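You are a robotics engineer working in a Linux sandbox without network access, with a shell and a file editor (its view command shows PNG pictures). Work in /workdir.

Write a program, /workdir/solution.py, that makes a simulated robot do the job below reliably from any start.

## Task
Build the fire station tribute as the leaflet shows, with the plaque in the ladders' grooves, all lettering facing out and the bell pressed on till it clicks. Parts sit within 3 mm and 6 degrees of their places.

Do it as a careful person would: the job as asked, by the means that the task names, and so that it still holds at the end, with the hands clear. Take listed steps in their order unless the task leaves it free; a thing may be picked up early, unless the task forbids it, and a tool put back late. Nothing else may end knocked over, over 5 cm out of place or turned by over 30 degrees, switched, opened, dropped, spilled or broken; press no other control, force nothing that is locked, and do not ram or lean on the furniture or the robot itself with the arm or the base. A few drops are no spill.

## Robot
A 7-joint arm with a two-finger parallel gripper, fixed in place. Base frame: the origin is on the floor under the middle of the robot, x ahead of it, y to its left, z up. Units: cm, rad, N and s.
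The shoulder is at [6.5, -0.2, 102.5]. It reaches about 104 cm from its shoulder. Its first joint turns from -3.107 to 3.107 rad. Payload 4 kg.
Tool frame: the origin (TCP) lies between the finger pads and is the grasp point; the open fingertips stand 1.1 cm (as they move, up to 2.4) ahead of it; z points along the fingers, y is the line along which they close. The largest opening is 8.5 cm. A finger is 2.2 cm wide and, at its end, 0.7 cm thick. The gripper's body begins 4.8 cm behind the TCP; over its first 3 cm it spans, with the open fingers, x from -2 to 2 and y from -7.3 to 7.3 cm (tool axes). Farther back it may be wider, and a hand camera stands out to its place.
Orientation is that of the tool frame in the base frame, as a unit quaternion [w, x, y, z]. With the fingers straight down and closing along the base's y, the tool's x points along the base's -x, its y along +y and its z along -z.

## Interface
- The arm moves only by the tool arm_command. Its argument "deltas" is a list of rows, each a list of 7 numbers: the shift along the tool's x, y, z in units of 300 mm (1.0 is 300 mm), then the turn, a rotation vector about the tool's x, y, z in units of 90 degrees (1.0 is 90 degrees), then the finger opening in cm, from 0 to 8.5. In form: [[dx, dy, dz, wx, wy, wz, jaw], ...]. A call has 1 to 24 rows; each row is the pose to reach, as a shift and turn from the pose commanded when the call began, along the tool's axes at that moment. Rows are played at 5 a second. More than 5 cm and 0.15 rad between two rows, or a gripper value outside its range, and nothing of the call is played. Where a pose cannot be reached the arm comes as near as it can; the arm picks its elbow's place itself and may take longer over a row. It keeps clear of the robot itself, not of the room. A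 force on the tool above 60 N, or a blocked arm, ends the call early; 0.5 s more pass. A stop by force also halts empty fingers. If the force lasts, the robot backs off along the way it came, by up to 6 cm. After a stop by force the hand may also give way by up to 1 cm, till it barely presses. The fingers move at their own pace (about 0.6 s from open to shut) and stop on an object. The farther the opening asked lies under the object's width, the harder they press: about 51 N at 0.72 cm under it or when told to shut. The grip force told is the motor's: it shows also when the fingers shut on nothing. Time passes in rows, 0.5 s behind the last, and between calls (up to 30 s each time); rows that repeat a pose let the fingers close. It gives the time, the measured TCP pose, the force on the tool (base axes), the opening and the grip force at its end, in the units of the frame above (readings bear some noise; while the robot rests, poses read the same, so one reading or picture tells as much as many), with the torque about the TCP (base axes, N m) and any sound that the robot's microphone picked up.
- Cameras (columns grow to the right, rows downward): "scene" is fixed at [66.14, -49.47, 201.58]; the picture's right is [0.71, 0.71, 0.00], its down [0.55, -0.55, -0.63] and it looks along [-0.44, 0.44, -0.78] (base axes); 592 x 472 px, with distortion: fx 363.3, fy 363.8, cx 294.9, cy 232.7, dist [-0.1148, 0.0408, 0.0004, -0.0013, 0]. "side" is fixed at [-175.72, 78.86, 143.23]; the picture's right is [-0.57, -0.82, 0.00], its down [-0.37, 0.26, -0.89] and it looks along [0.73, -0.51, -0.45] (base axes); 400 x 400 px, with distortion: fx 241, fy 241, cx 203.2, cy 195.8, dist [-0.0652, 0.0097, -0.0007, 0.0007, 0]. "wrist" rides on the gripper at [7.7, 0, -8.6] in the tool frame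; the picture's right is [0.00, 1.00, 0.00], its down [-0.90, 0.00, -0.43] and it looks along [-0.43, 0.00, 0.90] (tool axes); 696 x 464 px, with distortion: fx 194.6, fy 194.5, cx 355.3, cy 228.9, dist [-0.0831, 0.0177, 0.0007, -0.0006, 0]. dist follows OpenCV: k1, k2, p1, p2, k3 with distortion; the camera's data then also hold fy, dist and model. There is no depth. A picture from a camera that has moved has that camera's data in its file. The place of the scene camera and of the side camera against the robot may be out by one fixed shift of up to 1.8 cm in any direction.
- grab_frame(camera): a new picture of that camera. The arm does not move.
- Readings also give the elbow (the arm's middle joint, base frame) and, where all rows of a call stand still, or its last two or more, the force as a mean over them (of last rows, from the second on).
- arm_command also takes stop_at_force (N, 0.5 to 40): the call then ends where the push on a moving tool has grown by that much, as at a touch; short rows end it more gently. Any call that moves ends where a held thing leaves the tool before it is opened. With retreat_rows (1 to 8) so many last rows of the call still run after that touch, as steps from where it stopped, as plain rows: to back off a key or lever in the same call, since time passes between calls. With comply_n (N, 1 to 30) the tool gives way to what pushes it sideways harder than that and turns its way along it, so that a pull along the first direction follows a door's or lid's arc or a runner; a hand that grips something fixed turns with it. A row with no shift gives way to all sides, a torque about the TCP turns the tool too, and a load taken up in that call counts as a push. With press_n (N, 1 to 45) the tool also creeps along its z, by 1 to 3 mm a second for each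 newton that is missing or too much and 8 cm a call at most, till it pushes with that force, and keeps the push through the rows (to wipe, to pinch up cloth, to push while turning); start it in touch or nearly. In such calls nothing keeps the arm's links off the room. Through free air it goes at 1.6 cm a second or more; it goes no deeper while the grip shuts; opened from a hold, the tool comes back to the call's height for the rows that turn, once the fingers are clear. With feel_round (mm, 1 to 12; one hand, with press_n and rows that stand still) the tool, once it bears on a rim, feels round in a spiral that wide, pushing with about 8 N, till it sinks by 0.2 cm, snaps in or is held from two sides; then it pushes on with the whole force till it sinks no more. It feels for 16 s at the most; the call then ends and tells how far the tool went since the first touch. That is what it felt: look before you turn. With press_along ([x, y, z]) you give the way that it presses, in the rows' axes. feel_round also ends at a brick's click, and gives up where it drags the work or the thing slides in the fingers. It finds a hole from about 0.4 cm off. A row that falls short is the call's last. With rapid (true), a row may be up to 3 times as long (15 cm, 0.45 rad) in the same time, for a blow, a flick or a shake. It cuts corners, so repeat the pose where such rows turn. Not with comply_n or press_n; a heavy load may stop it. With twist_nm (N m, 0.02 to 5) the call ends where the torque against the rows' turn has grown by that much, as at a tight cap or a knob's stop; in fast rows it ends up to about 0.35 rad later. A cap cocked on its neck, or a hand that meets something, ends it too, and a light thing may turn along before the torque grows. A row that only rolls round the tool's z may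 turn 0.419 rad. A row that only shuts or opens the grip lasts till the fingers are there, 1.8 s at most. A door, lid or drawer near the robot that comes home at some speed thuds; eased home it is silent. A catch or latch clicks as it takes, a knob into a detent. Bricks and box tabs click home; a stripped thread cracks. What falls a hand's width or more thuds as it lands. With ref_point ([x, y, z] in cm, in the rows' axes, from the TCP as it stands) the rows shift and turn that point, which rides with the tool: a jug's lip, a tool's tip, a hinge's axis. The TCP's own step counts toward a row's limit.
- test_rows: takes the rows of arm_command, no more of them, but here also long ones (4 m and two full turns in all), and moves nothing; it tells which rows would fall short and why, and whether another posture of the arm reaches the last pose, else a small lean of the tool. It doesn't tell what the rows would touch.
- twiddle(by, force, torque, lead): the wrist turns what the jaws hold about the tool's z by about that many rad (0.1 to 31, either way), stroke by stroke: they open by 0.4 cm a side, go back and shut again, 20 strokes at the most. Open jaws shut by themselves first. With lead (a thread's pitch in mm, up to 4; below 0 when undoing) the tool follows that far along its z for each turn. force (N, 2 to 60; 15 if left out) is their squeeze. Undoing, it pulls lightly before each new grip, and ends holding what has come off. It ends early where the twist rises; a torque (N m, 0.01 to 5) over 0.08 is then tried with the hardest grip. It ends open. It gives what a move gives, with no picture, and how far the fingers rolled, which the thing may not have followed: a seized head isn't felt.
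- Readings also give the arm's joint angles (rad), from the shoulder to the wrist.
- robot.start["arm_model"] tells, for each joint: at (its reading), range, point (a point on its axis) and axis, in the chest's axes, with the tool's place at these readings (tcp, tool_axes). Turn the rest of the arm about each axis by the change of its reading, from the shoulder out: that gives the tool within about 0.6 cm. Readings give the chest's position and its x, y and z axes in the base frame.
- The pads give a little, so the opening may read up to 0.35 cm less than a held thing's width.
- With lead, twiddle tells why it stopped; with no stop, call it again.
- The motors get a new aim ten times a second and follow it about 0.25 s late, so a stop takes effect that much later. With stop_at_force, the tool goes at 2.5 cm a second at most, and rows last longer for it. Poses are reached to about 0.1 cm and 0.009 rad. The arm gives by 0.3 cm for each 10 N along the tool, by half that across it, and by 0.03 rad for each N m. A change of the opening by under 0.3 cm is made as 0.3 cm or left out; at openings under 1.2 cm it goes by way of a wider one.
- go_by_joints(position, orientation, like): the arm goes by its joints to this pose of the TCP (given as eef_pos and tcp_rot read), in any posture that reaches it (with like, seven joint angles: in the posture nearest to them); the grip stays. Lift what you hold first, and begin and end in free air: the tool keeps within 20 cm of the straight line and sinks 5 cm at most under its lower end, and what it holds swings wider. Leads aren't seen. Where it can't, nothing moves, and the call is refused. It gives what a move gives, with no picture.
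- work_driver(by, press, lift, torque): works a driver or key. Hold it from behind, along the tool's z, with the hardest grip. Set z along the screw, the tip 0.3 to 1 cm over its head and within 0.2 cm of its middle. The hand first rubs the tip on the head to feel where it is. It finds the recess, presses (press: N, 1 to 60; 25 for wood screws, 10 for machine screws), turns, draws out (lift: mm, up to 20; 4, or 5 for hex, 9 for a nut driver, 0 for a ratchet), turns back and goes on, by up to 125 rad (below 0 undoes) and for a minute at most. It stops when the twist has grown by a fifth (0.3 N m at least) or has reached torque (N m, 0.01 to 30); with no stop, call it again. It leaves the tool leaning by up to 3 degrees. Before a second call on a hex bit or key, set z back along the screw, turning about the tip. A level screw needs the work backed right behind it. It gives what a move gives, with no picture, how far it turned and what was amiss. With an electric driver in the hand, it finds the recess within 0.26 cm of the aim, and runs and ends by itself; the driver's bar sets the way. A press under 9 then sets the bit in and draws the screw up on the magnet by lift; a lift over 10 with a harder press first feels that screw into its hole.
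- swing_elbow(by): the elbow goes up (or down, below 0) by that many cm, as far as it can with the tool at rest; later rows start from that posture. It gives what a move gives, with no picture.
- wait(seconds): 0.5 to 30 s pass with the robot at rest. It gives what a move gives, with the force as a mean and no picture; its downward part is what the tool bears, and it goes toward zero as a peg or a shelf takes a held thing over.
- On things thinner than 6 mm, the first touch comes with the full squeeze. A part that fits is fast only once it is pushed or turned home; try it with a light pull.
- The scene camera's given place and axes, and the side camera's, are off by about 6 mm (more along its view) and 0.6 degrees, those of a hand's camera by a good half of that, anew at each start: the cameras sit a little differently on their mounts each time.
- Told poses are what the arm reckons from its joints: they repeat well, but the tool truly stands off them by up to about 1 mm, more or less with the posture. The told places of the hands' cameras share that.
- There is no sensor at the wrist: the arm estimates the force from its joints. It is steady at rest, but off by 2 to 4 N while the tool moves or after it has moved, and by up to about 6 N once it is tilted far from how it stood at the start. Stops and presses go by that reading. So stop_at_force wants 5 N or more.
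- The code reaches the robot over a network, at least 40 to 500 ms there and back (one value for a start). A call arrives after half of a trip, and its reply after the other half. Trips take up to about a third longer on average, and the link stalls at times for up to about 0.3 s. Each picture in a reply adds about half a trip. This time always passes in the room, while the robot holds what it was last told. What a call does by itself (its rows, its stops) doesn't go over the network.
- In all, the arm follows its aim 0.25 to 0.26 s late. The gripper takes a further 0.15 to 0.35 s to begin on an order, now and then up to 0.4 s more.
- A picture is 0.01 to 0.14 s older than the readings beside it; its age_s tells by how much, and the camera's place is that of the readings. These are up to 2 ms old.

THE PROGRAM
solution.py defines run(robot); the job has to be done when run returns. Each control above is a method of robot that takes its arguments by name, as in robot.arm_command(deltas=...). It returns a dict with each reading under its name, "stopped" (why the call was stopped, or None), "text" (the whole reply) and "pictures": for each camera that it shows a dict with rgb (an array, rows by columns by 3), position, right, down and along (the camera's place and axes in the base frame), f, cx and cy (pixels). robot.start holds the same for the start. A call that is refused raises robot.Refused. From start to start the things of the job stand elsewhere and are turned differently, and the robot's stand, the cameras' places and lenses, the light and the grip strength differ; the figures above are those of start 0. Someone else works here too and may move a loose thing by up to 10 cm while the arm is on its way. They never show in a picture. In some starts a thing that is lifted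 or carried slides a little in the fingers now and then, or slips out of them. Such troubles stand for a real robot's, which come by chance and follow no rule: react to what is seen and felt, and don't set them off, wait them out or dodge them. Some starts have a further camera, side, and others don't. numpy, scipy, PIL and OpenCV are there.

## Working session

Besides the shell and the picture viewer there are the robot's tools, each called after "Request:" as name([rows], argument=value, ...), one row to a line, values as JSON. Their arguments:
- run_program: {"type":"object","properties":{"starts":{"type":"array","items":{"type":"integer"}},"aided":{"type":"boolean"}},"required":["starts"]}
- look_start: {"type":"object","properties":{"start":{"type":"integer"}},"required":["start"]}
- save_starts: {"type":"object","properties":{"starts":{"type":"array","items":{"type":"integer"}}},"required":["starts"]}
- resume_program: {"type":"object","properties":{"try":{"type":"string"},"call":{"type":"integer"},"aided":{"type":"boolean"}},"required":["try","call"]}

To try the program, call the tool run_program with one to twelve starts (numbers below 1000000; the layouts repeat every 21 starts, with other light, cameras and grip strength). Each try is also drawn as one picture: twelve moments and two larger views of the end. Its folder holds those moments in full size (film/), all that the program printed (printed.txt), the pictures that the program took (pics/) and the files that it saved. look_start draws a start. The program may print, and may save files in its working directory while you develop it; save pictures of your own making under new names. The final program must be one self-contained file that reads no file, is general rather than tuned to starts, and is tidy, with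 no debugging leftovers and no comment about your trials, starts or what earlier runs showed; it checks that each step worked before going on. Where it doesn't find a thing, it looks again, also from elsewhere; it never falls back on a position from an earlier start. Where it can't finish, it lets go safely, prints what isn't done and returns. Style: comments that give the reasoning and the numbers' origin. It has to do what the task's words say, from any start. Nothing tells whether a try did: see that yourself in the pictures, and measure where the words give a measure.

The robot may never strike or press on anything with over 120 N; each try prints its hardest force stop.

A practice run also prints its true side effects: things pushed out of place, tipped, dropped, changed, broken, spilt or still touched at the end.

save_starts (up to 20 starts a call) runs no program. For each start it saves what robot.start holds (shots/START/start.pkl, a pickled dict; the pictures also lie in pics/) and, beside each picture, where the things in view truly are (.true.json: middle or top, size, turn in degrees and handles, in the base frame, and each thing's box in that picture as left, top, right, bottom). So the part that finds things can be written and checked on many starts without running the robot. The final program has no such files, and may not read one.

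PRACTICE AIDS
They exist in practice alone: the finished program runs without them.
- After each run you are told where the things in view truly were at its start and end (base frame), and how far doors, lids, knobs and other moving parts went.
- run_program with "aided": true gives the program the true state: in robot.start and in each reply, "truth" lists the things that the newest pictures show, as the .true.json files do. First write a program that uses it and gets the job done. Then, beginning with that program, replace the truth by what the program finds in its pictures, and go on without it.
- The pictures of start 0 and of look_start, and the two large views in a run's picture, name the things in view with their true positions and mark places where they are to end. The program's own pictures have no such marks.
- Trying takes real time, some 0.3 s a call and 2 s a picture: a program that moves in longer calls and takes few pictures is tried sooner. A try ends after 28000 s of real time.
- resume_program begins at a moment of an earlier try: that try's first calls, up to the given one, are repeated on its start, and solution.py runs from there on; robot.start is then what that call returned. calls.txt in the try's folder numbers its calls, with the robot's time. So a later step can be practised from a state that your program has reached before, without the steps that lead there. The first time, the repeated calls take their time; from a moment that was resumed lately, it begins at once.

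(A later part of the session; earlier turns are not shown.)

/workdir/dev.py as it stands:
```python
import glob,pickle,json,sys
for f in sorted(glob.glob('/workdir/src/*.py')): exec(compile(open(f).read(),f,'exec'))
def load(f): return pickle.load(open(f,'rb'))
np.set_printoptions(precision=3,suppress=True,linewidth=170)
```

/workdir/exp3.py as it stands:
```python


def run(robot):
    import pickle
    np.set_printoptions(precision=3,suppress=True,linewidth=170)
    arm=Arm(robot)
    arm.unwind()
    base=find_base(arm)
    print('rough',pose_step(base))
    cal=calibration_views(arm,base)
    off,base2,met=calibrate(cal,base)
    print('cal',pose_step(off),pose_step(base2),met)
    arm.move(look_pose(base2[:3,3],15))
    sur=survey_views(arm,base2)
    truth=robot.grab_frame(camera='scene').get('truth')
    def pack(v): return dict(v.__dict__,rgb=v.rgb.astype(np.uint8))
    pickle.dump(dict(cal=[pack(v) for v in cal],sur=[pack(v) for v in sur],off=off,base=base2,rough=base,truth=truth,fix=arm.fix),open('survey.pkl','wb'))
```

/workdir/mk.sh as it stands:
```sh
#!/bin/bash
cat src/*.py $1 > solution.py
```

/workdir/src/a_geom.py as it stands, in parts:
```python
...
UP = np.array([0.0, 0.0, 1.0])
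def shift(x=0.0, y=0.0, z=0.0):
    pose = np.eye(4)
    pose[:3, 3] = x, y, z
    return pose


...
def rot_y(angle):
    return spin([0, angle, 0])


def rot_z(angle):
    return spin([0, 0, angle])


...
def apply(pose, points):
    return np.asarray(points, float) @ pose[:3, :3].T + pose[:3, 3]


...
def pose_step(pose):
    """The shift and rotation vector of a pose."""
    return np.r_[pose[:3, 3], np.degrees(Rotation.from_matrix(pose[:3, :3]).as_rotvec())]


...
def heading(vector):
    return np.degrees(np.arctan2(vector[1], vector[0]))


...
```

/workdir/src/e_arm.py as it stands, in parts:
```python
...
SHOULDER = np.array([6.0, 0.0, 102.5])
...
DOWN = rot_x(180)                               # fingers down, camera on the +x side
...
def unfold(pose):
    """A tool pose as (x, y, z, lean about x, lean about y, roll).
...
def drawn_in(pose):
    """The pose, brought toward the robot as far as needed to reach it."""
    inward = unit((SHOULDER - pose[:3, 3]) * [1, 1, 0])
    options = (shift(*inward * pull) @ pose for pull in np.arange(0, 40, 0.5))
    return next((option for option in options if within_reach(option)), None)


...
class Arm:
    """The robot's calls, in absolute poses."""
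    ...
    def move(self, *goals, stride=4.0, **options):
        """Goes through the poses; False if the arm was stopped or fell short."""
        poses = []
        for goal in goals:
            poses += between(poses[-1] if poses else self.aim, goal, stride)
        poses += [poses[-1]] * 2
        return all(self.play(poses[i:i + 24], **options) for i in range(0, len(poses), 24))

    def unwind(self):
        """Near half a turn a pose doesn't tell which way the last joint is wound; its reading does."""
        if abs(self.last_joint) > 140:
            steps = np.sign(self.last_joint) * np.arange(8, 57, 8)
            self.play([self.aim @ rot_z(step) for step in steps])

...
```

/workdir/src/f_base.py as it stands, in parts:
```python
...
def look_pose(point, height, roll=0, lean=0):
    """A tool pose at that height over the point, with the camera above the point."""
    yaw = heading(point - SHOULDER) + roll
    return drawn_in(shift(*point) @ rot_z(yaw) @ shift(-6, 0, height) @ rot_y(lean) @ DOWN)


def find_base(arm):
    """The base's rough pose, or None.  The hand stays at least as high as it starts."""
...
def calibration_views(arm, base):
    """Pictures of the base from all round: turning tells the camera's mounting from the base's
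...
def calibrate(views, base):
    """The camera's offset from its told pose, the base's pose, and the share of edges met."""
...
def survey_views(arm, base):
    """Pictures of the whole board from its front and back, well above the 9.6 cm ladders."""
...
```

Request:
run_program(starts=[0,1,2,3,4,5,8,10,13,15,17,18], aided=true)

```text
start 0: the program crashed; ended at 16 s after 8 calls; force stops 0; side effects: none; picture: runs/009_start0/film.png
truly, at the start (base frame, cm): black name plate middle [33.8, 62.8, 76.4], turned -45.0 degrees; gold name plate middle [23.9, 52.9, 76.4], turned -45.0 degrees; white name plate middle [28.8, 57.8, 76.4], turned -45.0 degrees; gold number two block middle [15.5, 53.2, 75.6], turned -93.0 degrees; gold number four block middle [62.8, 21.1, 75.6], turned 107.0 degrees; grooved model ladder middle [64.9, 37.3, 79.7], turned -45.0 degrees; grooved model ladder middle [70.2, 32.0, 79.7], turned -45.0 degrees; finished plaque middle [61.4, 28.2, 78.6], turned -45.0 degrees; red top beam middle [52.3, 16.1, 75.9], turned -50.0 degrees; yellow model hydrant middle [34.3, 67.1, 77.6], turned 33.0 degrees; gold model bell middle [35.3, 38.7, 76.3], turned 127.0 degrees; blue project board middle [46.2, 43.4, 75.1], turned -45.0 degrees; large red hexagon base middle [49.0, 46.2, 76.4], turned -45.0 degrees
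truly, at the end (base frame, cm): black name plate middle [33.8, 62.8, 76.4], turned -45.0 degrees; gold name plate middle [23.9, 52.9, 76.4], turned -45.0 degrees; white name plate middle [28.8, 57.8, 76.4], turned -45.0 degrees; gold number two block middle [15.5, 53.2, 75.6], turned -93.0 degrees; gold number four block middle [62.8, 21.1, 75.6], turned 107.0 degrees; grooved model ladder middle [64.9, 37.3, 79.7], turned -45.0 degrees; grooved model ladder middle [70.2, 32.0, 79.7], turned -45.0 degrees; finished plaque middle [61.4, 28.2, 78.6], turned -45.0 degrees; red top beam middle [52.3, 16.1, 75.9], turned -50.0 degrees; yellow model hydrant middle [34.3, 67.1, 77.6], turned 33.0 degrees; gold model bell middle [35.3, 38.7, 76.3], turned 127.0 degrees; large red hexagon base middle [49.0, 46.2, 76.4], turned -45.0 degrees; blue project board middle [46.2, 43.4, 75.1], turned -45.0 degrees; leaflet middle [63.3, 69.3, 87.3], turned -49.0 degrees; silver upper ladder middle [50.0, 52.8, 41.6], turned -45.0 degrees; white lower ladder middle [53.8, 56.6, 41.4], turned -45.0 degrees
rough [ 48.739  46.594  74.779   0.     -0.    -45.219]
Traceback (most recent call last):
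  File "solution.py", line 709, in run
    cal=calibration_views(arm,base)
  File "solution.py", line 670, in calibration_views
    arm.move(drawn_in(base @ shift(z=height) @ rot_z(outward + roll - heading(base[:3, 0]))
    ~~~~~~~~^^^^^^^^^^^^^^^^^^^^^^^^^^^^^^^^^^^^^^^^^^^^^^^^^^^^^^^^^^^^^^^^^^^^^^^^^^^^^^^
  File "solution.py", line 584, in move
    poses += between(poses[-1] if poses else self.aim, goal, stride)
             ~~~~~~~^^^^^^^^^^^^^^^^^^^^^^^^^^^^^^^^^^^^^^^^^^^^^^^^
  File "solution.py", line 529, in between
    first, last = unfold(a), unfold(b)
                             ~~~~~~^^^
  File "solution.py", line 489, in unfold
    axis = np.cross(-UP, pose[:3, 2])
                         ~~~~^^^^^^^
TypeError: 'NoneType' object is not subscriptable

start 1: the program crashed; ended at 10 s after 8 calls; force stops 0; side effects: none; picture: runs/009_start1/film.png
truly, at the start (base frame, cm): black name plate middle [30.3, 59.3, 76.4], turned -45.0 degrees; gold name plate middle [20.4, 49.4, 76.4], turned -45.0 degrees; white name plate middle [25.3, 54.3, 76.4], turned -45.0 degrees; gold number two block middle [21.1, 38.5, 75.6], turned -108.0 degrees; gold number four block middle [56.6, 16.0, 75.6], turned 31.0 degrees; grooved model ladder middle [61.4, 33.8, 79.7], turned -45.0 degrees; grooved model ladder middle [66.7, 28.5, 79.7], turned -45.0 degrees; finished plaque middle [57.8, 24.6, 78.6], turned -45.0 degrees; red top beam middle [38.6, 21.5, 75.9], turned 118.0 degrees; yellow model hydrant middle [27.9, 67.4, 77.6], turned -115.0 degrees; gold model bell middle [68.6, 24.0, 76.3], turned 28.0 degrees
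truly, at the end (base frame, cm): gold name plate middle [20.4, 49.4, 76.4], turned -45.0 degrees; gold number two block middle [21.1, 38.5, 75.6], turned -108.0 degrees; gold number four block middle [56.6, 16.0, 75.6], turned 31.0 degrees; grooved model ladder middle [61.4, 33.8, 79.7], turned -45.0 degrees; grooved model ladder middle [66.7, 28.5, 79.7], turned -45.0 degrees; finished plaque middle [57.8, 24.6, 78.6], turned -45.0 degrees; red top beam middle [38.6, 21.5, 75.9], turned 118.0 degrees; yellow model hydrant middle [27.9, 67.4, 77.6], turned -115.0 degrees; gold model bell middle [68.6, 24.0, 76.3], turned 28.0 degrees; blue project board middle [42.6, 39.8, 75.1], turned -45.0 degrees; large red hexagon base middle [45.5, 42.6, 76.4], turned -45.0 degrees; leaflet middle [65.0, 62.1, 87.3], turned -52.0 degrees
rough [ 45.13   42.567  74.748  -0.     -0.    -44.494]
Traceback (most recent call last):
  File "solution.py", line 709, in run
    cal=calibration_views(arm,base)
  File "solution.py", line 670, in calibration_views
    arm.move(drawn_in(base @ shift(z=height) @ rot_z(outward + roll - heading(base[:3, 0]))
    ~~~~~~~~^^^^^^^^^^^^^^^^^^^^^^^^^^^^^^^^^^^^^^^^^^^^^^^^^^^^^^^^^^^^^^^^^^^^^^^^^^^^^^^
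  File "solution.py", line 584, in move
    poses += between(poses[-1] if poses else self.aim, goal, stride)
             ~~~~~~~^^^^^^^^^^^^^^^^^^^^^^^^^^^^^^^^^^^^^^^^^^^^^^^^
  File "solution.py", line 529, in between
    first, last = unfold(a), unfold(b)
                             ~~~~~~^^^
  File "solution.py", line 489, in unfold
    axis = np.cross(-UP, pose[:3, 2])
                         ~~~~^^^^^^^
TypeError: 'NoneType' object is not subscriptable

start 2: the program crashed; ended at 16 s after 8 calls; force stops 0; side effects: none; picture: runs/009_start2/film.png
truly, at the start (base frame, cm): black name plate middle [33.8, 62.8, 76.4], turned -45.0 degrees; gold name plate middle [23.9, 52.9, 76.4], turned -45.0 degrees; white name plate middle [28.8, 57.8, 76.4], turned -45.0 degrees; gold number two block middle [19.1, 59.8, 75.6], turned 109.0 degrees; gold number four block middle [24.7, 40.6, 75.3], turned -28.0 degrees; grooved model ladder middle [64.9, 37.3, 79.7], turned -45.0 degrees; grooved model ladder middle [70.2, 32.0, 79.7], turned -45.0 degrees; finished plaque middle [61.4, 28.2, 78.6], turned -45.0 degrees; red top beam middle [44.6, 31.1, 75.9], turned -70.0 degrees; yellow model hydrant middle [32.8, 71.8, 77.6], turned -147.0 degrees; gold model bell middle [55.5, 18.0, 76.3], turned 95.0 degrees; blue project board middle [46.2, 43.4, 75.1], turned -45.0 degrees; large red hexagon base middle [49.0, 46.2, 76.4], turned -45.0 degrees
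truly, at the end (base frame, cm): black name plate middle [33.8, 62.8, 76.4], turned -45.0 degrees; gold name plate middle [23.9, 52.9, 76.4], turned -45.0 degrees; white name plate middle [28.8, 57.8, 76.4], turned -45.0 degrees; gold number two block middle [19.1, 59.8, 75.6], turned 109.0 degrees; gold number four block middle [24.7, 40.6, 75.3], turned -28.0 degrees; grooved model ladder middle [64.9, 37.3, 79.7], turned -45.0 degrees; grooved model ladder middle [70.2, 32.0, 79.7], turned -45.0 degrees; finished plaque middle [61.4, 28.2, 78.6], turned -45.0 degrees; red top beam middle [44.6, 31.1, 75.9], turned -70.0 degrees; yellow model hydrant middle [32.8, 71.8, 77.6], turned -147.0 degrees; large red hexagon base middle [49.0, 46.2, 76.4], turned -45.0 degrees; blue project board middle [46.2, 43.4, 75.1], turned -45.0 degrees; leaflet middle [66.7, 67.7, 87.3], turned -40.0 degrees; silver upper ladder middle [50.0, 52.8, 41.6], turned -45.0 degrees; white lower ladder middle [53.8, 56.6, 41.4], turned -45.0 degrees
rough [ 49.179  45.72   74.318   0.     -0.    -45.516]
Traceback (most recent call last):
  File "solution.py", line 709, in run
    cal=calibration_views(arm,base)
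  File "solution.py", line 670, in calibration_views
    arm.move(drawn_in(base @ shift(z=height) @ rot_z(outward + roll - heading(base[:3, 0]))
    ~~~~~~~~^^^^^^^^^^^^^^^^^^^^^^^^^^^^^^^^^^^^^^^^^^^^^^^^^^^^^^^^^^^^^^^^^^^^^^^^^^^^^^^
  File "solution.py", line 584, in move
    poses += between(poses[-1] if poses else self.aim, goal, stride)
             ~~~~~~~^^^^^^^^^^^^^^^^^^^^^^^^^^^^^^^^^^^^^^^^^^^^^^^^
  File "solution.py", line 529, in between
    first, last = unfold(a), unfold(b)
                             ~~~~~~^^^
  File "solution.py", line 489, in unfold
    axis = np.cross(-UP, pose[:3, 2])
                         ~~~~^^^^^^^
TypeError: 'NoneType' object is not subscriptable

start 3: the program ran to its end; ended at 58 s after 34 calls; force stops 0; side effects: none; picture: runs/009_start3/film.png
truly, at the start (base frame, cm): black name plate middle [40.9, 62.8, 76.4], turned -45.0 degrees; gold name plate middle [31.0, 52.9, 76.4], turned -45.0 degrees; white name plate middle [35.9, 57.8, 76.4], turned -45.0 degrees; gold number two block middle [33.5, 54.9, 75.6], turned -123.0 degrees; gold number four block middle [38.6, 33.9, 75.4], turned -22.0 degrees; grooved model ladder middle [72.0, 37.3, 79.7], turned -45.0 degrees; grooved model ladder middle [77.3, 32.0, 79.7], turned -45.0 degrees; finished plaque middle [68.4, 28.1, 78.6], turned -45.0 degrees; red top beam middle [73.3, 19.7, 75.9], turned -102.0 degrees; yellow model hydrant middle [45.6, 54.4, 77.6], turned 9.0 degrees; gold model bell middle [52.8, 22.9, 76.3], turned -84.0 degrees
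truly, at the end (base frame, cm): black name plate middle [40.9, 62.8, 76.4], turned -45.0 degrees; gold name plate middle [31.0, 52.9, 76.4], turned -45.0 degrees; white name plate middle [35.9, 57.8, 76.4], turned -45.0 degrees; gold number two block middle [33.5, 54.9, 75.6], turned -123.0 degrees; gold number four block middle [38.6, 33.9, 75.4], turned -22.0 degrees; grooved model ladder middle [72.0, 37.3, 79.7], turned -45.0 degrees; grooved model ladder middle [77.3, 32.0, 79.7], turned -45.0 degrees; finished plaque middle [68.4, 28.1, 78.6], turned -45.0 degrees; red top beam middle [73.3, 19.7, 75.9], turned -102.0 degrees; yellow model hydrant middle [45.6, 54.4, 77.6], turned 9.0 degrees; gold model bell middle [52.8, 22.9, 76.3], turned -84.0 degrees; blue project board middle [53.2, 43.3, 75.1], turned -45.0 degrees; large red hexagon base middle [56.1, 46.2, 76.4], turned -45.0 degrees
rough [ 55.645  46.379  74.52   -0.      0.    -45.073]
cal [ 0.17   0.031 -0.296  0.189  0.499 -0.065] [ 56.142  46.208  74.848   0.002   0.007 -44.745] 0.7101969809197678

start 4: the program crashed; ended at 20 s after 9 calls; force stops 0; side effects: none; picture: runs/009_start4/film.png
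truly, at the start (base frame, cm): black name plate middle [37.3, 52.2, 76.4], turned -45.0 degrees; gold name plate middle [27.4, 42.3, 76.4], turned -45.0 degrees; white name plate middle [32.4, 47.2, 76.4], turned -45.0 degrees; gold number two block middle [29.2, 34.6, 75.6], turned 177.0 degrees; gold number four block middle [40.3, 46.0, 75.6], turned 90.0 degrees; grooved model ladder middle [68.4, 26.7, 79.7], turned -45.0 degrees; grooved model ladder middle [73.7, 21.4, 79.7], turned -45.0 degrees; finished plaque middle [64.9, 17.5, 78.6], turned -45.0 degrees; red top beam middle [57.6, 11.5, 75.9], turned -75.0 degrees; yellow model hydrant middle [40.9, 54.0, 77.6], turned -91.0 degrees; gold model bell middle [34.6, 25.5, 76.3], turned 171.0 degrees; blue project board middle [49.7, 32.7, 75.1], turned -45.0 degrees; large red hexagon base middle [52.5, 35.6, 76.4], turned -45.0 degrees
truly, at the end (base frame, cm): black name plate middle [37.3, 52.2, 76.4], turned -45.0 degrees; gold name plate middle [27.4, 42.3, 76.4], turned -45.0 degrees; white name plate middle [32.4, 47.2, 76.4], turned -45.0 degrees; gold number two block middle [29.2, 34.6, 75.6], turned 177.0 degrees; gold number four block middle [40.3, 46.0, 75.6], turned 90.0 degrees; grooved model ladder middle [68.4, 26.7, 79.7], turned -45.0 degrees; grooved model ladder middle [73.7, 21.4, 79.7], turned -45.0 degrees; finished plaque middle [64.9, 17.5, 78.6], turned -45.0 degrees; red top beam middle [57.6, 11.5, 75.9], turned -75.0 degrees; yellow model hydrant middle [40.9, 54.0, 77.6], turned -91.0 degrees; gold model bell middle [34.6, 25.5, 76.3], turned 171.0 degrees; large red hexagon base middle [52.5, 35.6, 76.4], turned -45.0 degrees; blue project board middle [49.7, 32.7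, 75.1], turned -45.0 degrees; leaflet middle [77.3, 47.6, 87.3], turned -42.0 degrees; silver upper ladder middle [53.5, 42.2, 41.6], turned -45.0 degrees; white lower ladder middle [57.3, 46.0, 41.4], turned -45.0 degrees
rough [ 52.557  35.88   75.278   0.     -0.    -44.999]
Traceback (most recent call last):
  File "solution.py", line 709, in run
    cal=calibration_views(arm,base)
  File "solution.py", line 670, in calibration_views
    arm.move(drawn_in(base @ shift(z=height) @ rot_z(outward + roll - heading(base[:3, 0]))
    ~~~~~~~~^^^^^^^^^^^^^^^^^^^^^^^^^^^^^^^^^^^^^^^^^^^^^^^^^^^^^^^^^^^^^^^^^^^^^^^^^^^^^^^
  File "solution.py", line 584, in move
    poses += between(poses[-1] if poses else self.aim, goal, stride)
             ~~~~~~~^^^^^^^^^^^^^^^^^^^^^^^^^^^^^^^^^^^^^^^^^^^^^^^^
  File "solution.py", line 529, in between
    first, last = unfold(a), unfold(b)
                             ~~~~~~^^^
  File "solution.py", line 489, in unfold
    axis = np.cross(-UP, pose[:3, 2])
                         ~~~~^^^^^^^
TypeError: 'NoneType' object is not subscriptable

start 5: the program crashed; ended at 18 s after 8 calls; force stops 0; side effects: none; picture: runs/009_start5/film.png
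truly, at the start (base frame, cm): black name plate middle [30.3, 59.3, 76.4], turned -45.0 degrees; gold name plate middle [20.4, 49.4, 76.4], turned -45.0 degrees; white name plate middle [25.3, 54.3, 76.4], turned -45.0 degrees; gold number two block middle [42.2, 20.6, 75.6], turned -2.0 degrees; gold number four block middle [75.5, 29.4, 75.6], turned -39.0 degrees; grooved model ladder middle [61.4, 33.8, 79.7], turned -45.0 degrees; grooved model ladder middle [66.7, 28.5, 79.7], turned -45.0 degrees; finished plaque middle [57.8, 24.6, 78.6], turned -45.0 degrees; red top beam middle [57.8, 28.6, 75.9], turned -43.0 degrees; yellow model hydrant middle [19.5, 41.5, 77.6], turned -38.0 degrees; blue project board middle [42.6, 39.8, 75.1], turned -45.0 degrees; large red hexagon base middle [45.5, 42.6, 76.4], turned -45.0 degrees
truly, at the end (base frame, cm): black name plate middle [30.3, 59.3, 76.4], turned -45.0 degrees; gold name plate middle [20.4, 49.4, 76.4], turned -45.0 degrees; white name plate middle [25.3, 54.3, 76.4], turned -45.0 degrees; gold number two block middle [42.2, 20.6, 75.6], turned -2.0 degrees; grooved model ladder middle [61.4, 33.8, 79.7], turned -45.0 degrees; grooved model ladder middle [66.7, 28.5, 79.7], turned -45.0 degrees; finished plaque middle [57.8, 24.6, 78.6], turned -45.0 degrees; red top beam middle [57.8, 28.6, 75.9], turned -43.0 degrees; yellow model hydrant middle [19.5, 41.5, 77.6], turned -38.0 degrees; large red hexagon base middle [45.5, 42.6, 76.4], turned -45.0 degrees; blue project board middle [42.6, 39.8, 75.1], turned -45.0 degrees; leaflet middle [62.8, 59.1, 87.3], turned -46.0 degrees; silver upper ladder middle [46.5, 49.3, 41.6], turned -45.0 degrees; white lower ladder middle [50.3, 53.1, 41.4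], turned -45.0 degrees; yellow ladder pivot middle [60.0, 40.9, 42.4], turned -45.0 degrees
rough [ 45.439  42.667  74.82    0.     -0.    -45.033]
Traceback (most recent call last):
  File "solution.py", line 709, in run
    cal=calibration_views(arm,base)
  File "solution.py", line 670, in calibration_views
    arm.move(drawn_in(base @ shift(z=height) @ rot_z(outward + roll - heading(base[:3, 0]))
    ~~~~~~~~^^^^^^^^^^^^^^^^^^^^^^^^^^^^^^^^^^^^^^^^^^^^^^^^^^^^^^^^^^^^^^^^^^^^^^^^^^^^^^^
  File "solution.py", line 584, in move
    poses += between(poses[-1] if poses else self.aim, goal, stride)
             ~~~~~~~^^^^^^^^^^^^^^^^^^^^^^^^^^^^^^^^^^^^^^^^^^^^^^^^
  File "solution.py", line 529, in between
    first, last = unfold(a), unfold(b)
                             ~~~~~~^^^
  File "solution.py", line 489, in unfold
    axis = np.cross(-UP, pose[:3, 2])
                         ~~~~^^^^^^^
TypeError: 'NoneType' object is not subscriptable

start 8: the program ran to its end; ended at 57 s after 34 calls; force stops 0; side effects: none; picture: runs/009_start8/film.png
truly, at the start (base frame, cm): black name plate middle [44.4, 59.3, 76.4], turned -45.0 degrees; gold name plate middle [34.5, 49.4, 76.4], turned -45.0 degrees; white name plate middle [39.4, 54.3, 76.4], turned -45.0 degrees; gold number two block middle [35.8, 53.0, 75.6], turned -43.0 degrees; gold number four block middle [69.5, 11.7, 75.6], turned -162.0 degrees; grooved model ladder middle [75.5, 33.8, 79.7], turned -45.0 degrees; grooved model ladder middle [80.8, 28.5, 79.7], turned -45.0 degrees; finished plaque middle [72.0, 24.6, 78.6], turned -45.0 degrees; red top beam middle [62.9, 16.5, 75.9], turned 45.0 degrees; yellow model hydrant middle [50.6, 25.2, 77.6], turned -153.0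 degrees; gold model bell middle [57.8, 18.5, 76.3], turned -67.0 degrees; blue project board middle [56.8, 39.8, 75.1], turned -45.0 degrees; large red hexagon base middle [59.6, 42.7, 76.4], turned -45.0 degrees
truly, at the end (base frame, cm): black name plate middle [44.4, 59.3, 76.4], turned -45.0 degrees; gold name plate middle [34.5, 49.4, 76.4], turned -45.0 degrees; white name plate middle [39.4, 54.3, 76.4], turned -45.0 degrees; gold number two block middle [35.8, 53.0, 75.6], turned -43.0 degrees; gold number four block middle [69.5, 11.7, 75.6], turned -162.0 degrees; grooved model ladder middle [75.5, 33.8, 79.7], turned -45.0 degrees; grooved model ladder middle [80.8, 28.5, 79.7], turned -45.0 degrees; finished plaque middle [72.0, 24.6, 78.6], turned -45.0 degrees; red top beam middle [62.9, 16.5, 75.9], turned 45.0 degrees; yellow model hydrant middle [50.6, 25.2, 77.6], turned -153.0 degrees; gold model bell middle [57.8, 18.5, 76.3], turned -67.0 degrees; blue project board middle [56.8, 39.8, 75.1], turned -45.0 degrees; large red hexagon base middle [59.6, 42.7, 76.4], turned -45.0 degrees
rough [ 59.476  43.1    74.94    0.     -0.    -45.222]
cal [ 0.072 -0.073  0.12  -0.248  0.682 -0.018] [ 59.621  42.567  74.835   0.002  -0.008 -44.775] 0.6609864924990988

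start 10: the program crashed; ended at 8 s after 8 calls; force stops 0; side effects: none; picture: runs/009_start10/film.png
truly, at the start (base frame, cm): black name plate middle [33.8, 62.8, 76.4], turned -45.0 degrees; gold name plate middle [23.9, 52.9, 76.4], turned -45.0 degrees; white name plate middle [28.8, 57.8, 76.4], turned -45.0 degrees; gold number two block middle [30.0, 61.0, 75.6], turned -122.0 degrees; gold number four block middle [47.4, 25.2, 75.6], turned -134.0 degrees; grooved model ladder middle [64.9, 37.3, 79.7], turned -45.0 degrees; grooved model ladder middle [70.2, 32.0, 79.7], turned -45.0 degrees; finished plaque middle [61.4, 28.2, 78.6], turned -45.0 degrees; red top beam middle [58.0, 32.7, 75.9], turned -137.0 degrees; yellow model hydrant middle [39.0, 65.2, 77.6], turned -60.0 degrees; gold model bell middle [42.7, 32.4, 76.3], turned -47.0 degrees
truly, at the end (base frame, cm): black name plate middle [33.8, 62.8, 76.4], turned -45.0 degrees; gold name plate middle [23.9, 52.9, 76.4], turned -45.0 degrees; white name plate middle [28.8, 57.8, 76.4], turned -45.0 degrees; gold number two block middle [30.0, 61.0, 75.6], turned -122.0 degrees; gold number four block middle [47.4, 25.2, 75.6], turned -134.0 degrees; grooved model ladder middle [64.9, 37.3, 79.7], turned -45.0 degrees; grooved model ladder middle [70.2, 32.0, 79.7], turned -45.0 degrees; finished plaque middle [61.4, 28.2, 78.6], turned -45.0 degrees; red top beam middle [58.0, 32.7, 75.9], turned -137.0 degrees; yellow model hydrant middle [39.0, 65.2, 77.6], turned -60.0 degrees; gold model bell middle [42.7, 32.4, 76.3], turned -47.0 degrees; blue project board middle [46.2, 43.4, 75.1], turned -45.0 degrees; large red hexagon base middle [49.0, 46.2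, 76.4], turned -45.0 degrees; leaflet middle [69.1, 61.7, 87.3], turned -45.0 degrees
rough [ 48.923  46.783  74.389   0.      0.    -44.831]
Traceback (most recent call last):
  File "solution.py", line 709, in run
    cal=calibration_views(arm,base)
  File "solution.py", line 670, in calibration_views
    arm.move(drawn_in(base @ shift(z=height) @ rot_z(outward + roll - heading(base[:3, 0]))
    ~~~~~~~~^^^^^^^^^^^^^^^^^^^^^^^^^^^^^^^^^^^^^^^^^^^^^^^^^^^^^^^^^^^^^^^^^^^^^^^^^^^^^^^
  File "solution.py", line 584, in move
    poses += between(poses[-1] if poses else self.aim, goal, stride)
             ~~~~~~~^^^^^^^^^^^^^^^^^^^^^^^^^^^^^^^^^^^^^^^^^^^^^^^^
  File "solution.py", line 529, in between
    first, last = unfold(a), unfold(b)
                             ~~~~~~^^^
  File "solution.py", line 489, in unfold
    axis = np.cross(-UP, pose[:3, 2])
                         ~~~~^^^^^^^
TypeError: 'NoneType' object is not subscriptable

start 13: the program crashed; ended at 20 s after 9 calls; force stops 0; side effects: none; picture: runs/009_start13/film.png
truly, at the start (base frame, cm): black name plate middle [30.3, 52.2, 76.4], turned -45.0 degrees; gold name plate middle [20.4, 42.3, 76.4], turned -45.0 degrees; white name plate middle [25.3, 47.2, 76.4], turned -45.0 degrees; gold number four block middle [54.9, 10.1, 75.6], turned -133.0 degrees; grooved model ladder middle [61.4, 26.7, 79.7], turned -45.0 degrees; grooved model ladder middle [66.7, 21.4, 79.7], turned -45.0 degrees; finished plaque middle [57.8, 17.5, 78.6], turned -45.0 degrees; red top beam middle [48.1, 15.3, 75.9], turned 48.0 degrees; yellow model hydrant middle [34.5, 55.2, 77.6], turned -40.0 degrees; gold model bell middle [68.7, 13.5, 76.3], turned 151.0 degrees; blue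 project board middle [42.6, 32.7, 75.1], turned -45.0 degrees; large red hexagon base middle [45.5, 35.6, 76.4], turned -45.0 degrees
truly, at the end (base frame, cm): black name plate middle [30.3, 52.2, 76.4], turned -45.0 degrees; gold name plate middle [20.4, 42.3, 76.4], turned -45.0 degrees; white name plate middle [25.3, 47.2, 76.4], turned -45.0 degrees; gold number two block middle [37.5, 62.1, 75.4], turned -32.0 degrees; grooved model ladder middle [61.4, 26.7, 79.7], turned -45.0 degrees; grooved model ladder middle [66.7, 21.4, 79.7], turned -45.0 degrees; finished plaque middle [57.8, 17.5, 78.6], turned -45.0 degrees; red top beam middle [48.1, 15.3, 75.9], turned 48.0 degrees; yellow model hydrant middle [34.5, 55.2, 77.6], turned -40.0 degrees; large red hexagon base middle [45.5, 35.6, 76.4], turned -45.0 degrees; blue project board middle [42.6, 32.7, 75.1], turned -45.0 degrees; leaflet middle [66.7, 51.5, 87.3], turned -41.0 degrees; silver upper ladder middle [46.4, 42.2, 41.6], turned -45.0 degrees; white lower ladder middle [50.3, 46.0, 41.4], turned -45.0 degrees
rough [ 45.665  35.545  74.51    0.      0.    -45.225]
Traceback (most recent call last):
  File "solution.py", line 709, in run
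    cal=calibration_views(arm,base)
  File "solution.py", line 670, in calibration_views
    arm.move(drawn_in(base @ shift(z=height) @ rot_z(outward + roll - heading(base[:3, 0]))
    ~~~~~~~~^^^^^^^^^^^^^^^^^^^^^^^^^^^^^^^^^^^^^^^^^^^^^^^^^^^^^^^^^^^^^^^^^^^^^^^^^^^^^^^
  File "solution.py", line 584, in move
    poses += between(poses[-1] if poses else self.aim, goal, stride)
             ~~~~~~~^^^^^^^^^^^^^^^^^^^^^^^^^^^^^^^^^^^^^^^^^^^^^^^^
  File "solution.py", line 529, in between
    first, last = unfold(a), unfold(b)
                             ~~~~~~^^^
  File "solution.py", line 489, in unfold
    axis = np.cross(-UP, pose[:3, 2])
                         ~~~~^^^^^^^
TypeError: 'NoneType' object is not subscriptable

start 15: the program crashed; ended at 18 s after 8 calls; force stops 0; side effects: none; picture: runs/009_start15/film.png
truly, at the start (base frame, cm): black name plate middle [30.3, 66.3, 76.4], turned -45.0 degrees; gold name plate middle [20.4, 56.4, 76.4], turned -45.0 degrees; white name plate middle [25.3, 61.4, 76.4], turned -45.0 degrees; gold number two block middle [27.7, 54.0, 75.6], turned 32.0 degrees; gold number four block middle [74.0, 38.5, 75.6], turned 92.0 degrees; grooved model ladder middle [61.4, 40.9, 79.7], turned -45.0 degrees; grooved model ladder middle [66.7, 35.6, 79.7], turned -45.0 degrees; finished plaque middle [57.8, 31.7, 78.6], turned -45.0 degrees; red top beam middle [39.7, 33.5, 75.9], turned 108.0 degrees; yellow model hydrant middle [30.0, 73.4, 77.6], turned 78.0 degrees; gold model bell middle [57.6, 20.0, 76.3], turned -78.0 degrees; blue project board middle [42.6, 46.9, 75.1], turned -45.0 degrees; large red hexagon base middle [45.5, 49.7, 76.4], turned -45.0 degrees
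truly, at the end (base frame, cm): black name plate middle [30.3, 66.3, 76.4], turned -45.0 degrees; gold name plate middle [20.4, 56.4, 76.4], turned -45.0 degrees; white name plate middle [25.3, 61.4, 76.4], turned -45.0 degrees; gold number two block middle [27.7, 54.0, 75.6], turned 32.0 degrees; gold number four block middle [74.0, 38.5, 75.6], turned 92.0 degrees; grooved model ladder middle [61.4, 40.9, 79.7], turned -45.0 degrees; grooved model ladder middle [66.7, 35.6, 79.7], turned -45.0 degrees; finished plaque middle [57.8, 31.7, 78.6], turned -45.0 degrees; red top beam middle [39.7, 33.5, 75.9], turned 108.0 degrees; yellow model hydrant middle [30.0, 73.4, 77.6], turned 78.0 degrees; gold model bell middle [57.6, 20.0, 76.3], turned -78.0 degrees; large red hexagon base middle [45.5, 49.7, 76.4], turned -45.0 degrees; blue project board middle [42.6, 46.9, 75.1], turned -45.0 degrees; leaflet middle [61.6, 71.1, 87.3], turned -48.0 degrees; silver upper ladder middle [46.4, 56.4, 41.6], turned -45.0 degrees
rough [ 45.281  49.658  74.711   0.      0.    -45.213]
Traceback (most recent call last):
  File "solution.py", line 709, in run
    cal=calibration_views(arm,base)
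  File "solution.py", line 670, in calibration_views
    arm.move(drawn_in(base @ shift(z=height) @ rot_z(outward + roll - heading(base[:3, 0]))
    ~~~~~~~~^^^^^^^^^^^^^^^^^^^^^^^^^^^^^^^^^^^^^^^^^^^^^^^^^^^^^^^^^^^^^^^^^^^^^^^^^^^^^^^
  File "solution.py", line 584, in move
    poses += between(poses[-1] if poses else self.aim, goal, stride)
             ~~~~~~~^^^^^^^^^^^^^^^^^^^^^^^^^^^^^^^^^^^^^^^^^^^^^^^^
  File "solution.py", line 529, in between
    first, last = unfold(a), unfold(b)
                             ~~~~~~^^^
  File "solution.py", line 489, in unfold
    axis = np.cross(-UP, pose[:3, 2])
                         ~~~~^^^^^^^
TypeError: 'NoneType' object is not subscriptable

start 17: the program crashed; ended at 17 s after 8 calls; force stops 0; side effects: none; picture: runs/009_start17/film.png
truly, at the start (base frame, cm): black name plate middle [26.7, 62.8, 76.4], turned -45.0 degrees; gold name plate middle [16.8, 52.9, 76.4], turned -45.0 degrees; white name plate middle [21.8, 57.8, 76.4], turned -45.0 degrees; gold number two block middle [26.2, 37.9, 75.6], turned 96.0 degrees; gold number four block middle [18.6, 42.7, 75.6], turned 26.0 degrees; grooved model ladder middle [57.8, 37.3, 79.7], turned -45.0 degrees; grooved model ladder middle [63.1, 32.0, 79.7], turned -45.0 degrees; finished plaque middle [54.3, 28.1, 78.6], turned -45.0 degrees; red top beam middle [50.3, 34.2, 75.9], turned -139.0 degrees; yellow model hydrant middle [22.4, 61.7, 77.6], turned -41.0 degrees; gold model bell middle [33.9, 30.2, 76.3], turned 57.0 degrees; blue project board middle [39.1, 43.3, 75.1], turned -45.0 degrees; large red hexagon base middle [41.9, 46.2, 76.4], turned -45.0 degrees
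truly, at the end (base frame, cm): black name plate middle [26.7, 62.8, 76.4], turned -45.0 degrees; gold name plate middle [16.8, 52.9, 76.4], turned -45.0 degrees; white name plate middle [21.8, 57.8, 76.4], turned -45.0 degrees; gold number two block middle [26.2, 37.9, 75.6], turned 96.0 degrees; gold number four block middle [18.6, 42.7, 75.6], turned 26.0 degrees; grooved model ladder middle [57.8, 37.3, 79.7], turned -45.0 degrees; grooved model ladder middle [63.1, 32.0, 79.7], turned -45.0 degrees; finished plaque middle [54.3, 28.1, 78.6], turned -45.0 degrees; red top beam middle [50.3, 34.2, 75.9], turned -139.0 degrees; yellow model hydrant middle [22.4, 61.7, 77.6], turned -41.0 degrees; gold model bell middle [33.9, 30.2, 76.3], turned 57.0 degrees; large red hexagon base middle [41.9, 46.2, 76.4], turned -45.0 degrees; blue project board middle [39.1, 43.3, 75.1], turned -45.0 degrees; leaflet middle [64.8, 61.4, 87.3], turned -46.0 degrees; silver upper ladder middle [42.9, 52.8, 41.6], turned -45.0 degrees; white lower ladder middle [46.7, 56.6, 41.4], turned -45.0 degrees
rough [ 41.686  46.591  74.908   0.      0.    -45.104]
Traceback (most recent call last):
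  File "solution.py", line 709, in run
    cal=calibration_views(arm,base)
  File "solution.py", line 670, in calibration_views
    arm.move(drawn_in(base @ shift(z=height) @ rot_z(outward + roll - heading(base[:3, 0]))
    ~~~~~~~~^^^^^^^^^^^^^^^^^^^^^^^^^^^^^^^^^^^^^^^^^^^^^^^^^^^^^^^^^^^^^^^^^^^^^^^^^^^^^^^
  File "solution.py", line 584, in move
    poses += between(poses[-1] if poses else self.aim, goal, stride)
             ~~~~~~~^^^^^^^^^^^^^^^^^^^^^^^^^^^^^^^^^^^^^^^^^^^^^^^^
  File "solution.py", line 529, in between
    first, last = unfold(a), unfold(b)
                             ~~~~~~^^^
  File "solution.py", line 489, in unfold
    axis = np.cross(-UP, pose[:3, 2])
                         ~~~~^^^^^^^
TypeError: 'NoneType' object is not subscriptable

start 18: the program crashed; ended at 16 s after 8 calls; force stops 0; side effects: none; picture: runs/009_start18/film.png
truly, at the start (base frame, cm): black name plate middle [33.8, 62.8, 76.4], turned -45.0 degrees; gold name plate middle [23.9, 52.9, 76.4], turned -45.0 degrees; white name plate middle [28.8, 57.8, 76.4], turned -45.0 degrees; gold number two block middle [27.3, 70.1, 75.6], turned 81.0 degrees; gold number four block middle [75.9, 33.1, 75.6], turned -109.0 degrees; grooved model ladder middle [64.9, 37.3, 79.7], turned -45.0 degrees; grooved model ladder middle [70.2, 32.0, 79.7], turned -45.0 degrees; finished plaque middle [61.4, 28.2, 78.6], turned -45.0 degrees; red top beam middle [37.3, 31.6, 75.9], turned 106.0 degrees; yellow model hydrant middle [14.8, 53.9, 77.6], turned 157.0 degrees; gold model bell middle [65.2, 22.8, 76.3], turned -68.0 degrees; blue project board middle [46.2, 43.4, 75.1], turned -45.0 degrees; large red hexagon base middle [49.0, 46.2, 76.4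], turned -45.0 degrees
truly, at the end (base frame, cm): black name plate middle [33.8, 62.8, 76.4], turned -45.0 degrees; gold name plate middle [23.9, 52.9, 76.4], turned -45.0 degrees; white name plate middle [28.8, 57.8, 76.4], turned -45.0 degrees; gold number two block middle [27.3, 70.1, 75.6], turned 81.0 degrees; gold number four block middle [75.9, 33.1, 75.6], turned -109.0 degrees; grooved model ladder middle [64.9, 37.3, 79.7], turned -45.0 degrees; grooved model ladder middle [70.2, 32.0, 79.7], turned -45.0 degrees; finished plaque middle [61.4, 28.2, 78.6], turned -45.0 degrees; red top beam middle [37.3, 31.6, 75.9], turned 106.0 degrees; yellow model hydrant middle [14.8, 53.9, 77.6], turned 157.0 degrees; gold model bell middle [65.2, 22.8, 76.3], turned -68.0 degrees; large red hexagon base middle [49.0, 46.2, 76.4], turned -45.0 degrees; blue project board middle [46.2, 43.4, 75.1], turned -45.0 degrees; leaflet middle [71.4, 59.5, 87.3], turned -48.0 degrees; silver upper ladder middle [50.0, 52.8, 41.6], turned -45.0 degrees; white lower ladder middle [53.8, 56.6, 41.4], turned -45.0 degrees
rough [ 49.077  45.992  74.762   0.     -0.    -45.295]
Traceback (most recent call last):
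  File "solution.py", line 709, in run
    cal=calibration_views(arm,base)
  File "solution.py", line 670, in calibration_views
    arm.move(drawn_in(base @ shift(z=height) @ rot_z(outward + roll - heading(base[:3, 0]))
    ~~~~~~~~^^^^^^^^^^^^^^^^^^^^^^^^^^^^^^^^^^^^^^^^^^^^^^^^^^^^^^^^^^^^^^^^^^^^^^^^^^^^^^^
  File "solution.py", line 584, in move
    poses += between(poses[-1] if poses else self.aim, goal, stride)
             ~~~~~~~^^^^^^^^^^^^^^^^^^^^^^^^^^^^^^^^^^^^^^^^^^^^^^^^
  File "solution.py", line 529, in between
    first, last = unfold(a), unfold(b)
                             ~~~~~~^^^
  File "solution.py", line 489, in unfold
    axis = np.cross(-UP, pose[:3, 2])
                         ~~~~^^^^^^^
TypeError: 'NoneType' object is not subscriptable
```

```bash
cd /workdir; python - <<'E'
s=open('src/e_arm.py').read()
s=s.replace("if abs(self.last_joint) > 140:","if abs(unfold(self.pose)[5]) > 150:")
s=s.replace('''        """Goes through the poses; False if the arm was stopped or fell short."""
        poses = []
''','''        """Goes through the poses; False if one is None, or the arm was stopped or fell short."""
        if any(goal is None for goal in goals):
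            return False
        poses = []
''')
open('src/e_arm.py','w').write(s)
s=open('src/f_base.py').read()
s=s.replace('''        arm.move(drawn_in(base @ shift(z=height) @ rot_z(outward + roll - heading(base[:3, 0]))
                          @ shift(-1.5) @ rot_y(lean) @ DOWN))
        views.append(arm.picture())
''','''        level = shift(*base[:3, 3] + height * UP) @ rot_z(outward + roll) @ shift(-1.5)
        options = [level @ rot_y(share * lean) @ DOWN for share in (1, 0.6, 0.3)]
        arm.move(next(filter(within_reach, options), drawn_in(level @ DOWN)))
        views.append(arm.picture())
''')
open('src/f_base.py','w').write(s)
E
./mk.sh exp3.py
cat > truth.py <<'E'
from dev import *
def truth_of(s):
    T={}
    for c in ['scene','wrist','side']:
        try:
            for t in json.load(open(f'shots/{s}/pics/000_{c}.true.json'))['things']: T[(t['name'],tuple(t['centre']))]=t
        except Exception as e: pass
    b=[t for t in T.values() if 'finished' in t['name']][0]
    B=shift(*b['centre'][:2],74.9)@rot_z(-45)@shift(-21.5,4)
    return B,list(T.values())
E
cat > t8.py <<'E'
from truth import *
class A:
    def move(s,p): s.L.append(p)
    def picture(s): return None
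for s in range(20):
    B,T=truth_of(s); a=A(); a.L=[]; calibration_views(a,B); survey_views(a,B)
    print(s,sum(p is None for p in a.L),[(t['name'][5:16],t['tilt'],t['foot_top_z'],t['size']) for t in T if (t['tilt'] or t['foot_top_z'][0]!=74.9) and ('gold' in t['name'] or 'beam' in t['name'] or 'hydr' in t['name'])],end='; ')
print([t for t in truth_of(0)[1] if 'board' in t['name']])
E
python t8.py
```

```text
0 0 []; 1 0 []; 2 0 [('number four', 30, [73.7, 77.0], [2.5, 3.4, 1.4])]; 3 0 [('number four', 38, [73.6, 77.2], [2.5, 3.4, 1.4])]; 4 0 []; 5 0 []; 6 0 []; 7 0 []; 8 0 []; 9 0 []; 10 0 []; 11 0 []; 12 0 []; 13 0 []; 14 0 []; 15 0 []; 16 0 []; 17 0 []; 18 0 []; 19 0 []; [{'name': 'blue project board', 'centre': [46.2, 43.4, 75.1], 'size': [76.0, 33.0, 2.3], 'yaw': -45.0, 'tilt': 0, 'foot_top_z': [74.0, 76.3], 'box': [43, 147, 127, 178]}]
```

```bash
cd /workdir; cat > exp3.py <<'E'


def run(robot):
    import pickle
    np.set_printoptions(precision=2,suppress=True,linewidth=170)
    arm=Arm(robot)
    arm.unwind()
    base=find_base(arm)
    cal=calibration_views(arm,base)
    off,base2,met=calibrate(cal,base)
    print('cal',pose_step(off),pose_step(base2),round(met,2))
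    arm.move(look_pose(base2[:3,3],15))
    T={}
    grab=robot.grab_frame
    def spy(**k):
        o=grab(**k); tr=o['truth']; tr=tr['things'] if isinstance(tr,dict) else tr
        for t in tr: T[t['name'],tuple(t['centre'])]=t
        return o
    arm.robot=type('R',(),dict(grab_frame=staticmethod(spy),arm_command=staticmethod(robot.arm_command),start=robot.start))
    sur=survey_views(arm,base2)
    def pack(v): return dict(v.__dict__,rgb=v.rgb.astype(np.uint8))
    first=list(T.values()); close={}
    for t in first:
        if any(k in t['name'] for k in ('number','hydrant')):
            p=np.array([*t['centre'][:2],74.9]); close[t['name']]=[]
            for r,s in ((-4,0),(5,11),(5,-11)):
                arm.move(look_pose(p+apply(rot_z(heading(p-SHOULDER)),[r,s,0]),12.5))
                close[t['name']].append(pack(arm.picture()))
    pickle.dump(dict(cal=[pack(v) for v in cal],sur=[pack(v) for v in sur],close=close,off=off,base=base2,rough=base,truth=first,later=list(T.values()),fix=arm.fix),open('survey.pkl','wb'))
E
./mk.sh exp3.py
```

```text
(no output)
```

Request:
run_program(starts=[2], aided=true)

```text
start 2: the program ran to its end; ended at 69 s after 51 calls; force stops 0; side effects: none; picture: runs/010_start2/film.png
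truly, at the start (base frame, cm): black name plate middle [33.8, 62.8, 76.4], turned -45.0 degrees; gold name plate middle [23.9, 52.9, 76.4], turned -45.0 degrees; white name plate middle [28.8, 57.8, 76.4], turned -45.0 degrees; gold number two block middle [19.1, 59.8, 75.6], turned 109.0 degrees; gold number four block middle [24.7, 40.6, 75.3], turned -28.0 degrees; grooved model ladder middle [64.9, 37.3, 79.7], turned -45.0 degrees; grooved model ladder middle [70.2, 32.0, 79.7], turned -45.0 degrees; finished plaque middle [61.4, 28.2, 78.6], turned -45.0 degrees; red top beam middle [44.6, 31.1, 75.9], turned -70.0 degrees; yellow model hydrant middle [32.8, 71.8, 77.6], turned -147.0 degrees; gold model bell middle [55.5, 18.0, 76.3], turned 95.0 degrees; blue project board middle [46.2, 43.4, 75.1], turned -45.0 degrees; large red hexagon base middle [49.0, 46.2, 76.4], turned -45.0 degrees
truly, at the end (base frame, cm): black name plate middle [33.8, 62.8, 76.4], turned -45.0 degrees; gold name plate middle [23.9, 52.9, 76.4], turned -45.0 degrees; white name plate middle [28.8, 57.8, 76.4], turned -45.0 degrees; gold number two block middle [19.1, 59.8, 75.6], turned 109.0 degrees; gold number four block middle [24.7, 40.6, 75.3], turned -28.0 degrees; grooved model ladder middle [64.9, 37.3, 79.7], turned -45.0 degrees; grooved model ladder middle [70.2, 32.0, 79.7], turned -45.0 degrees; finished plaque middle [61.4, 28.2, 78.6], turned -45.0 degrees; red top beam middle [44.6, 31.1, 75.9], turned -70.0 degrees; yellow model hydrant middle [32.8, 71.8, 77.6], turned -147.0 degrees; large red hexagon base middle [49.0, 46.2, 76.4], turned -45.0 degrees; blue project board middle [46.2, 43.4, 75.1], turned -45.0 degrees; leaflet middle [66.7, 67.7,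 87.3], turned -40.0 degrees; small red hexagon middle [16.5, 91.4, 74.8], turned -45.0 degrees; black packet middle [23.2, 97.4, 74.9], turned -42.0 degrees; white tub middle [31.9, 100.7, 75.1], turned -45.0 degrees
truly, parts that move: brown kit box left front ear turns from 90 (shut) to 0 (open) degrees: -0 at the start, -0 to -0 on the way, -0 at the end
cal [-0.32 -0.13 -0.67 -0.18 -0.04 -0.56] [ 49.05  46.18  74.76  -0.     0.   -45.05] 0.59
```

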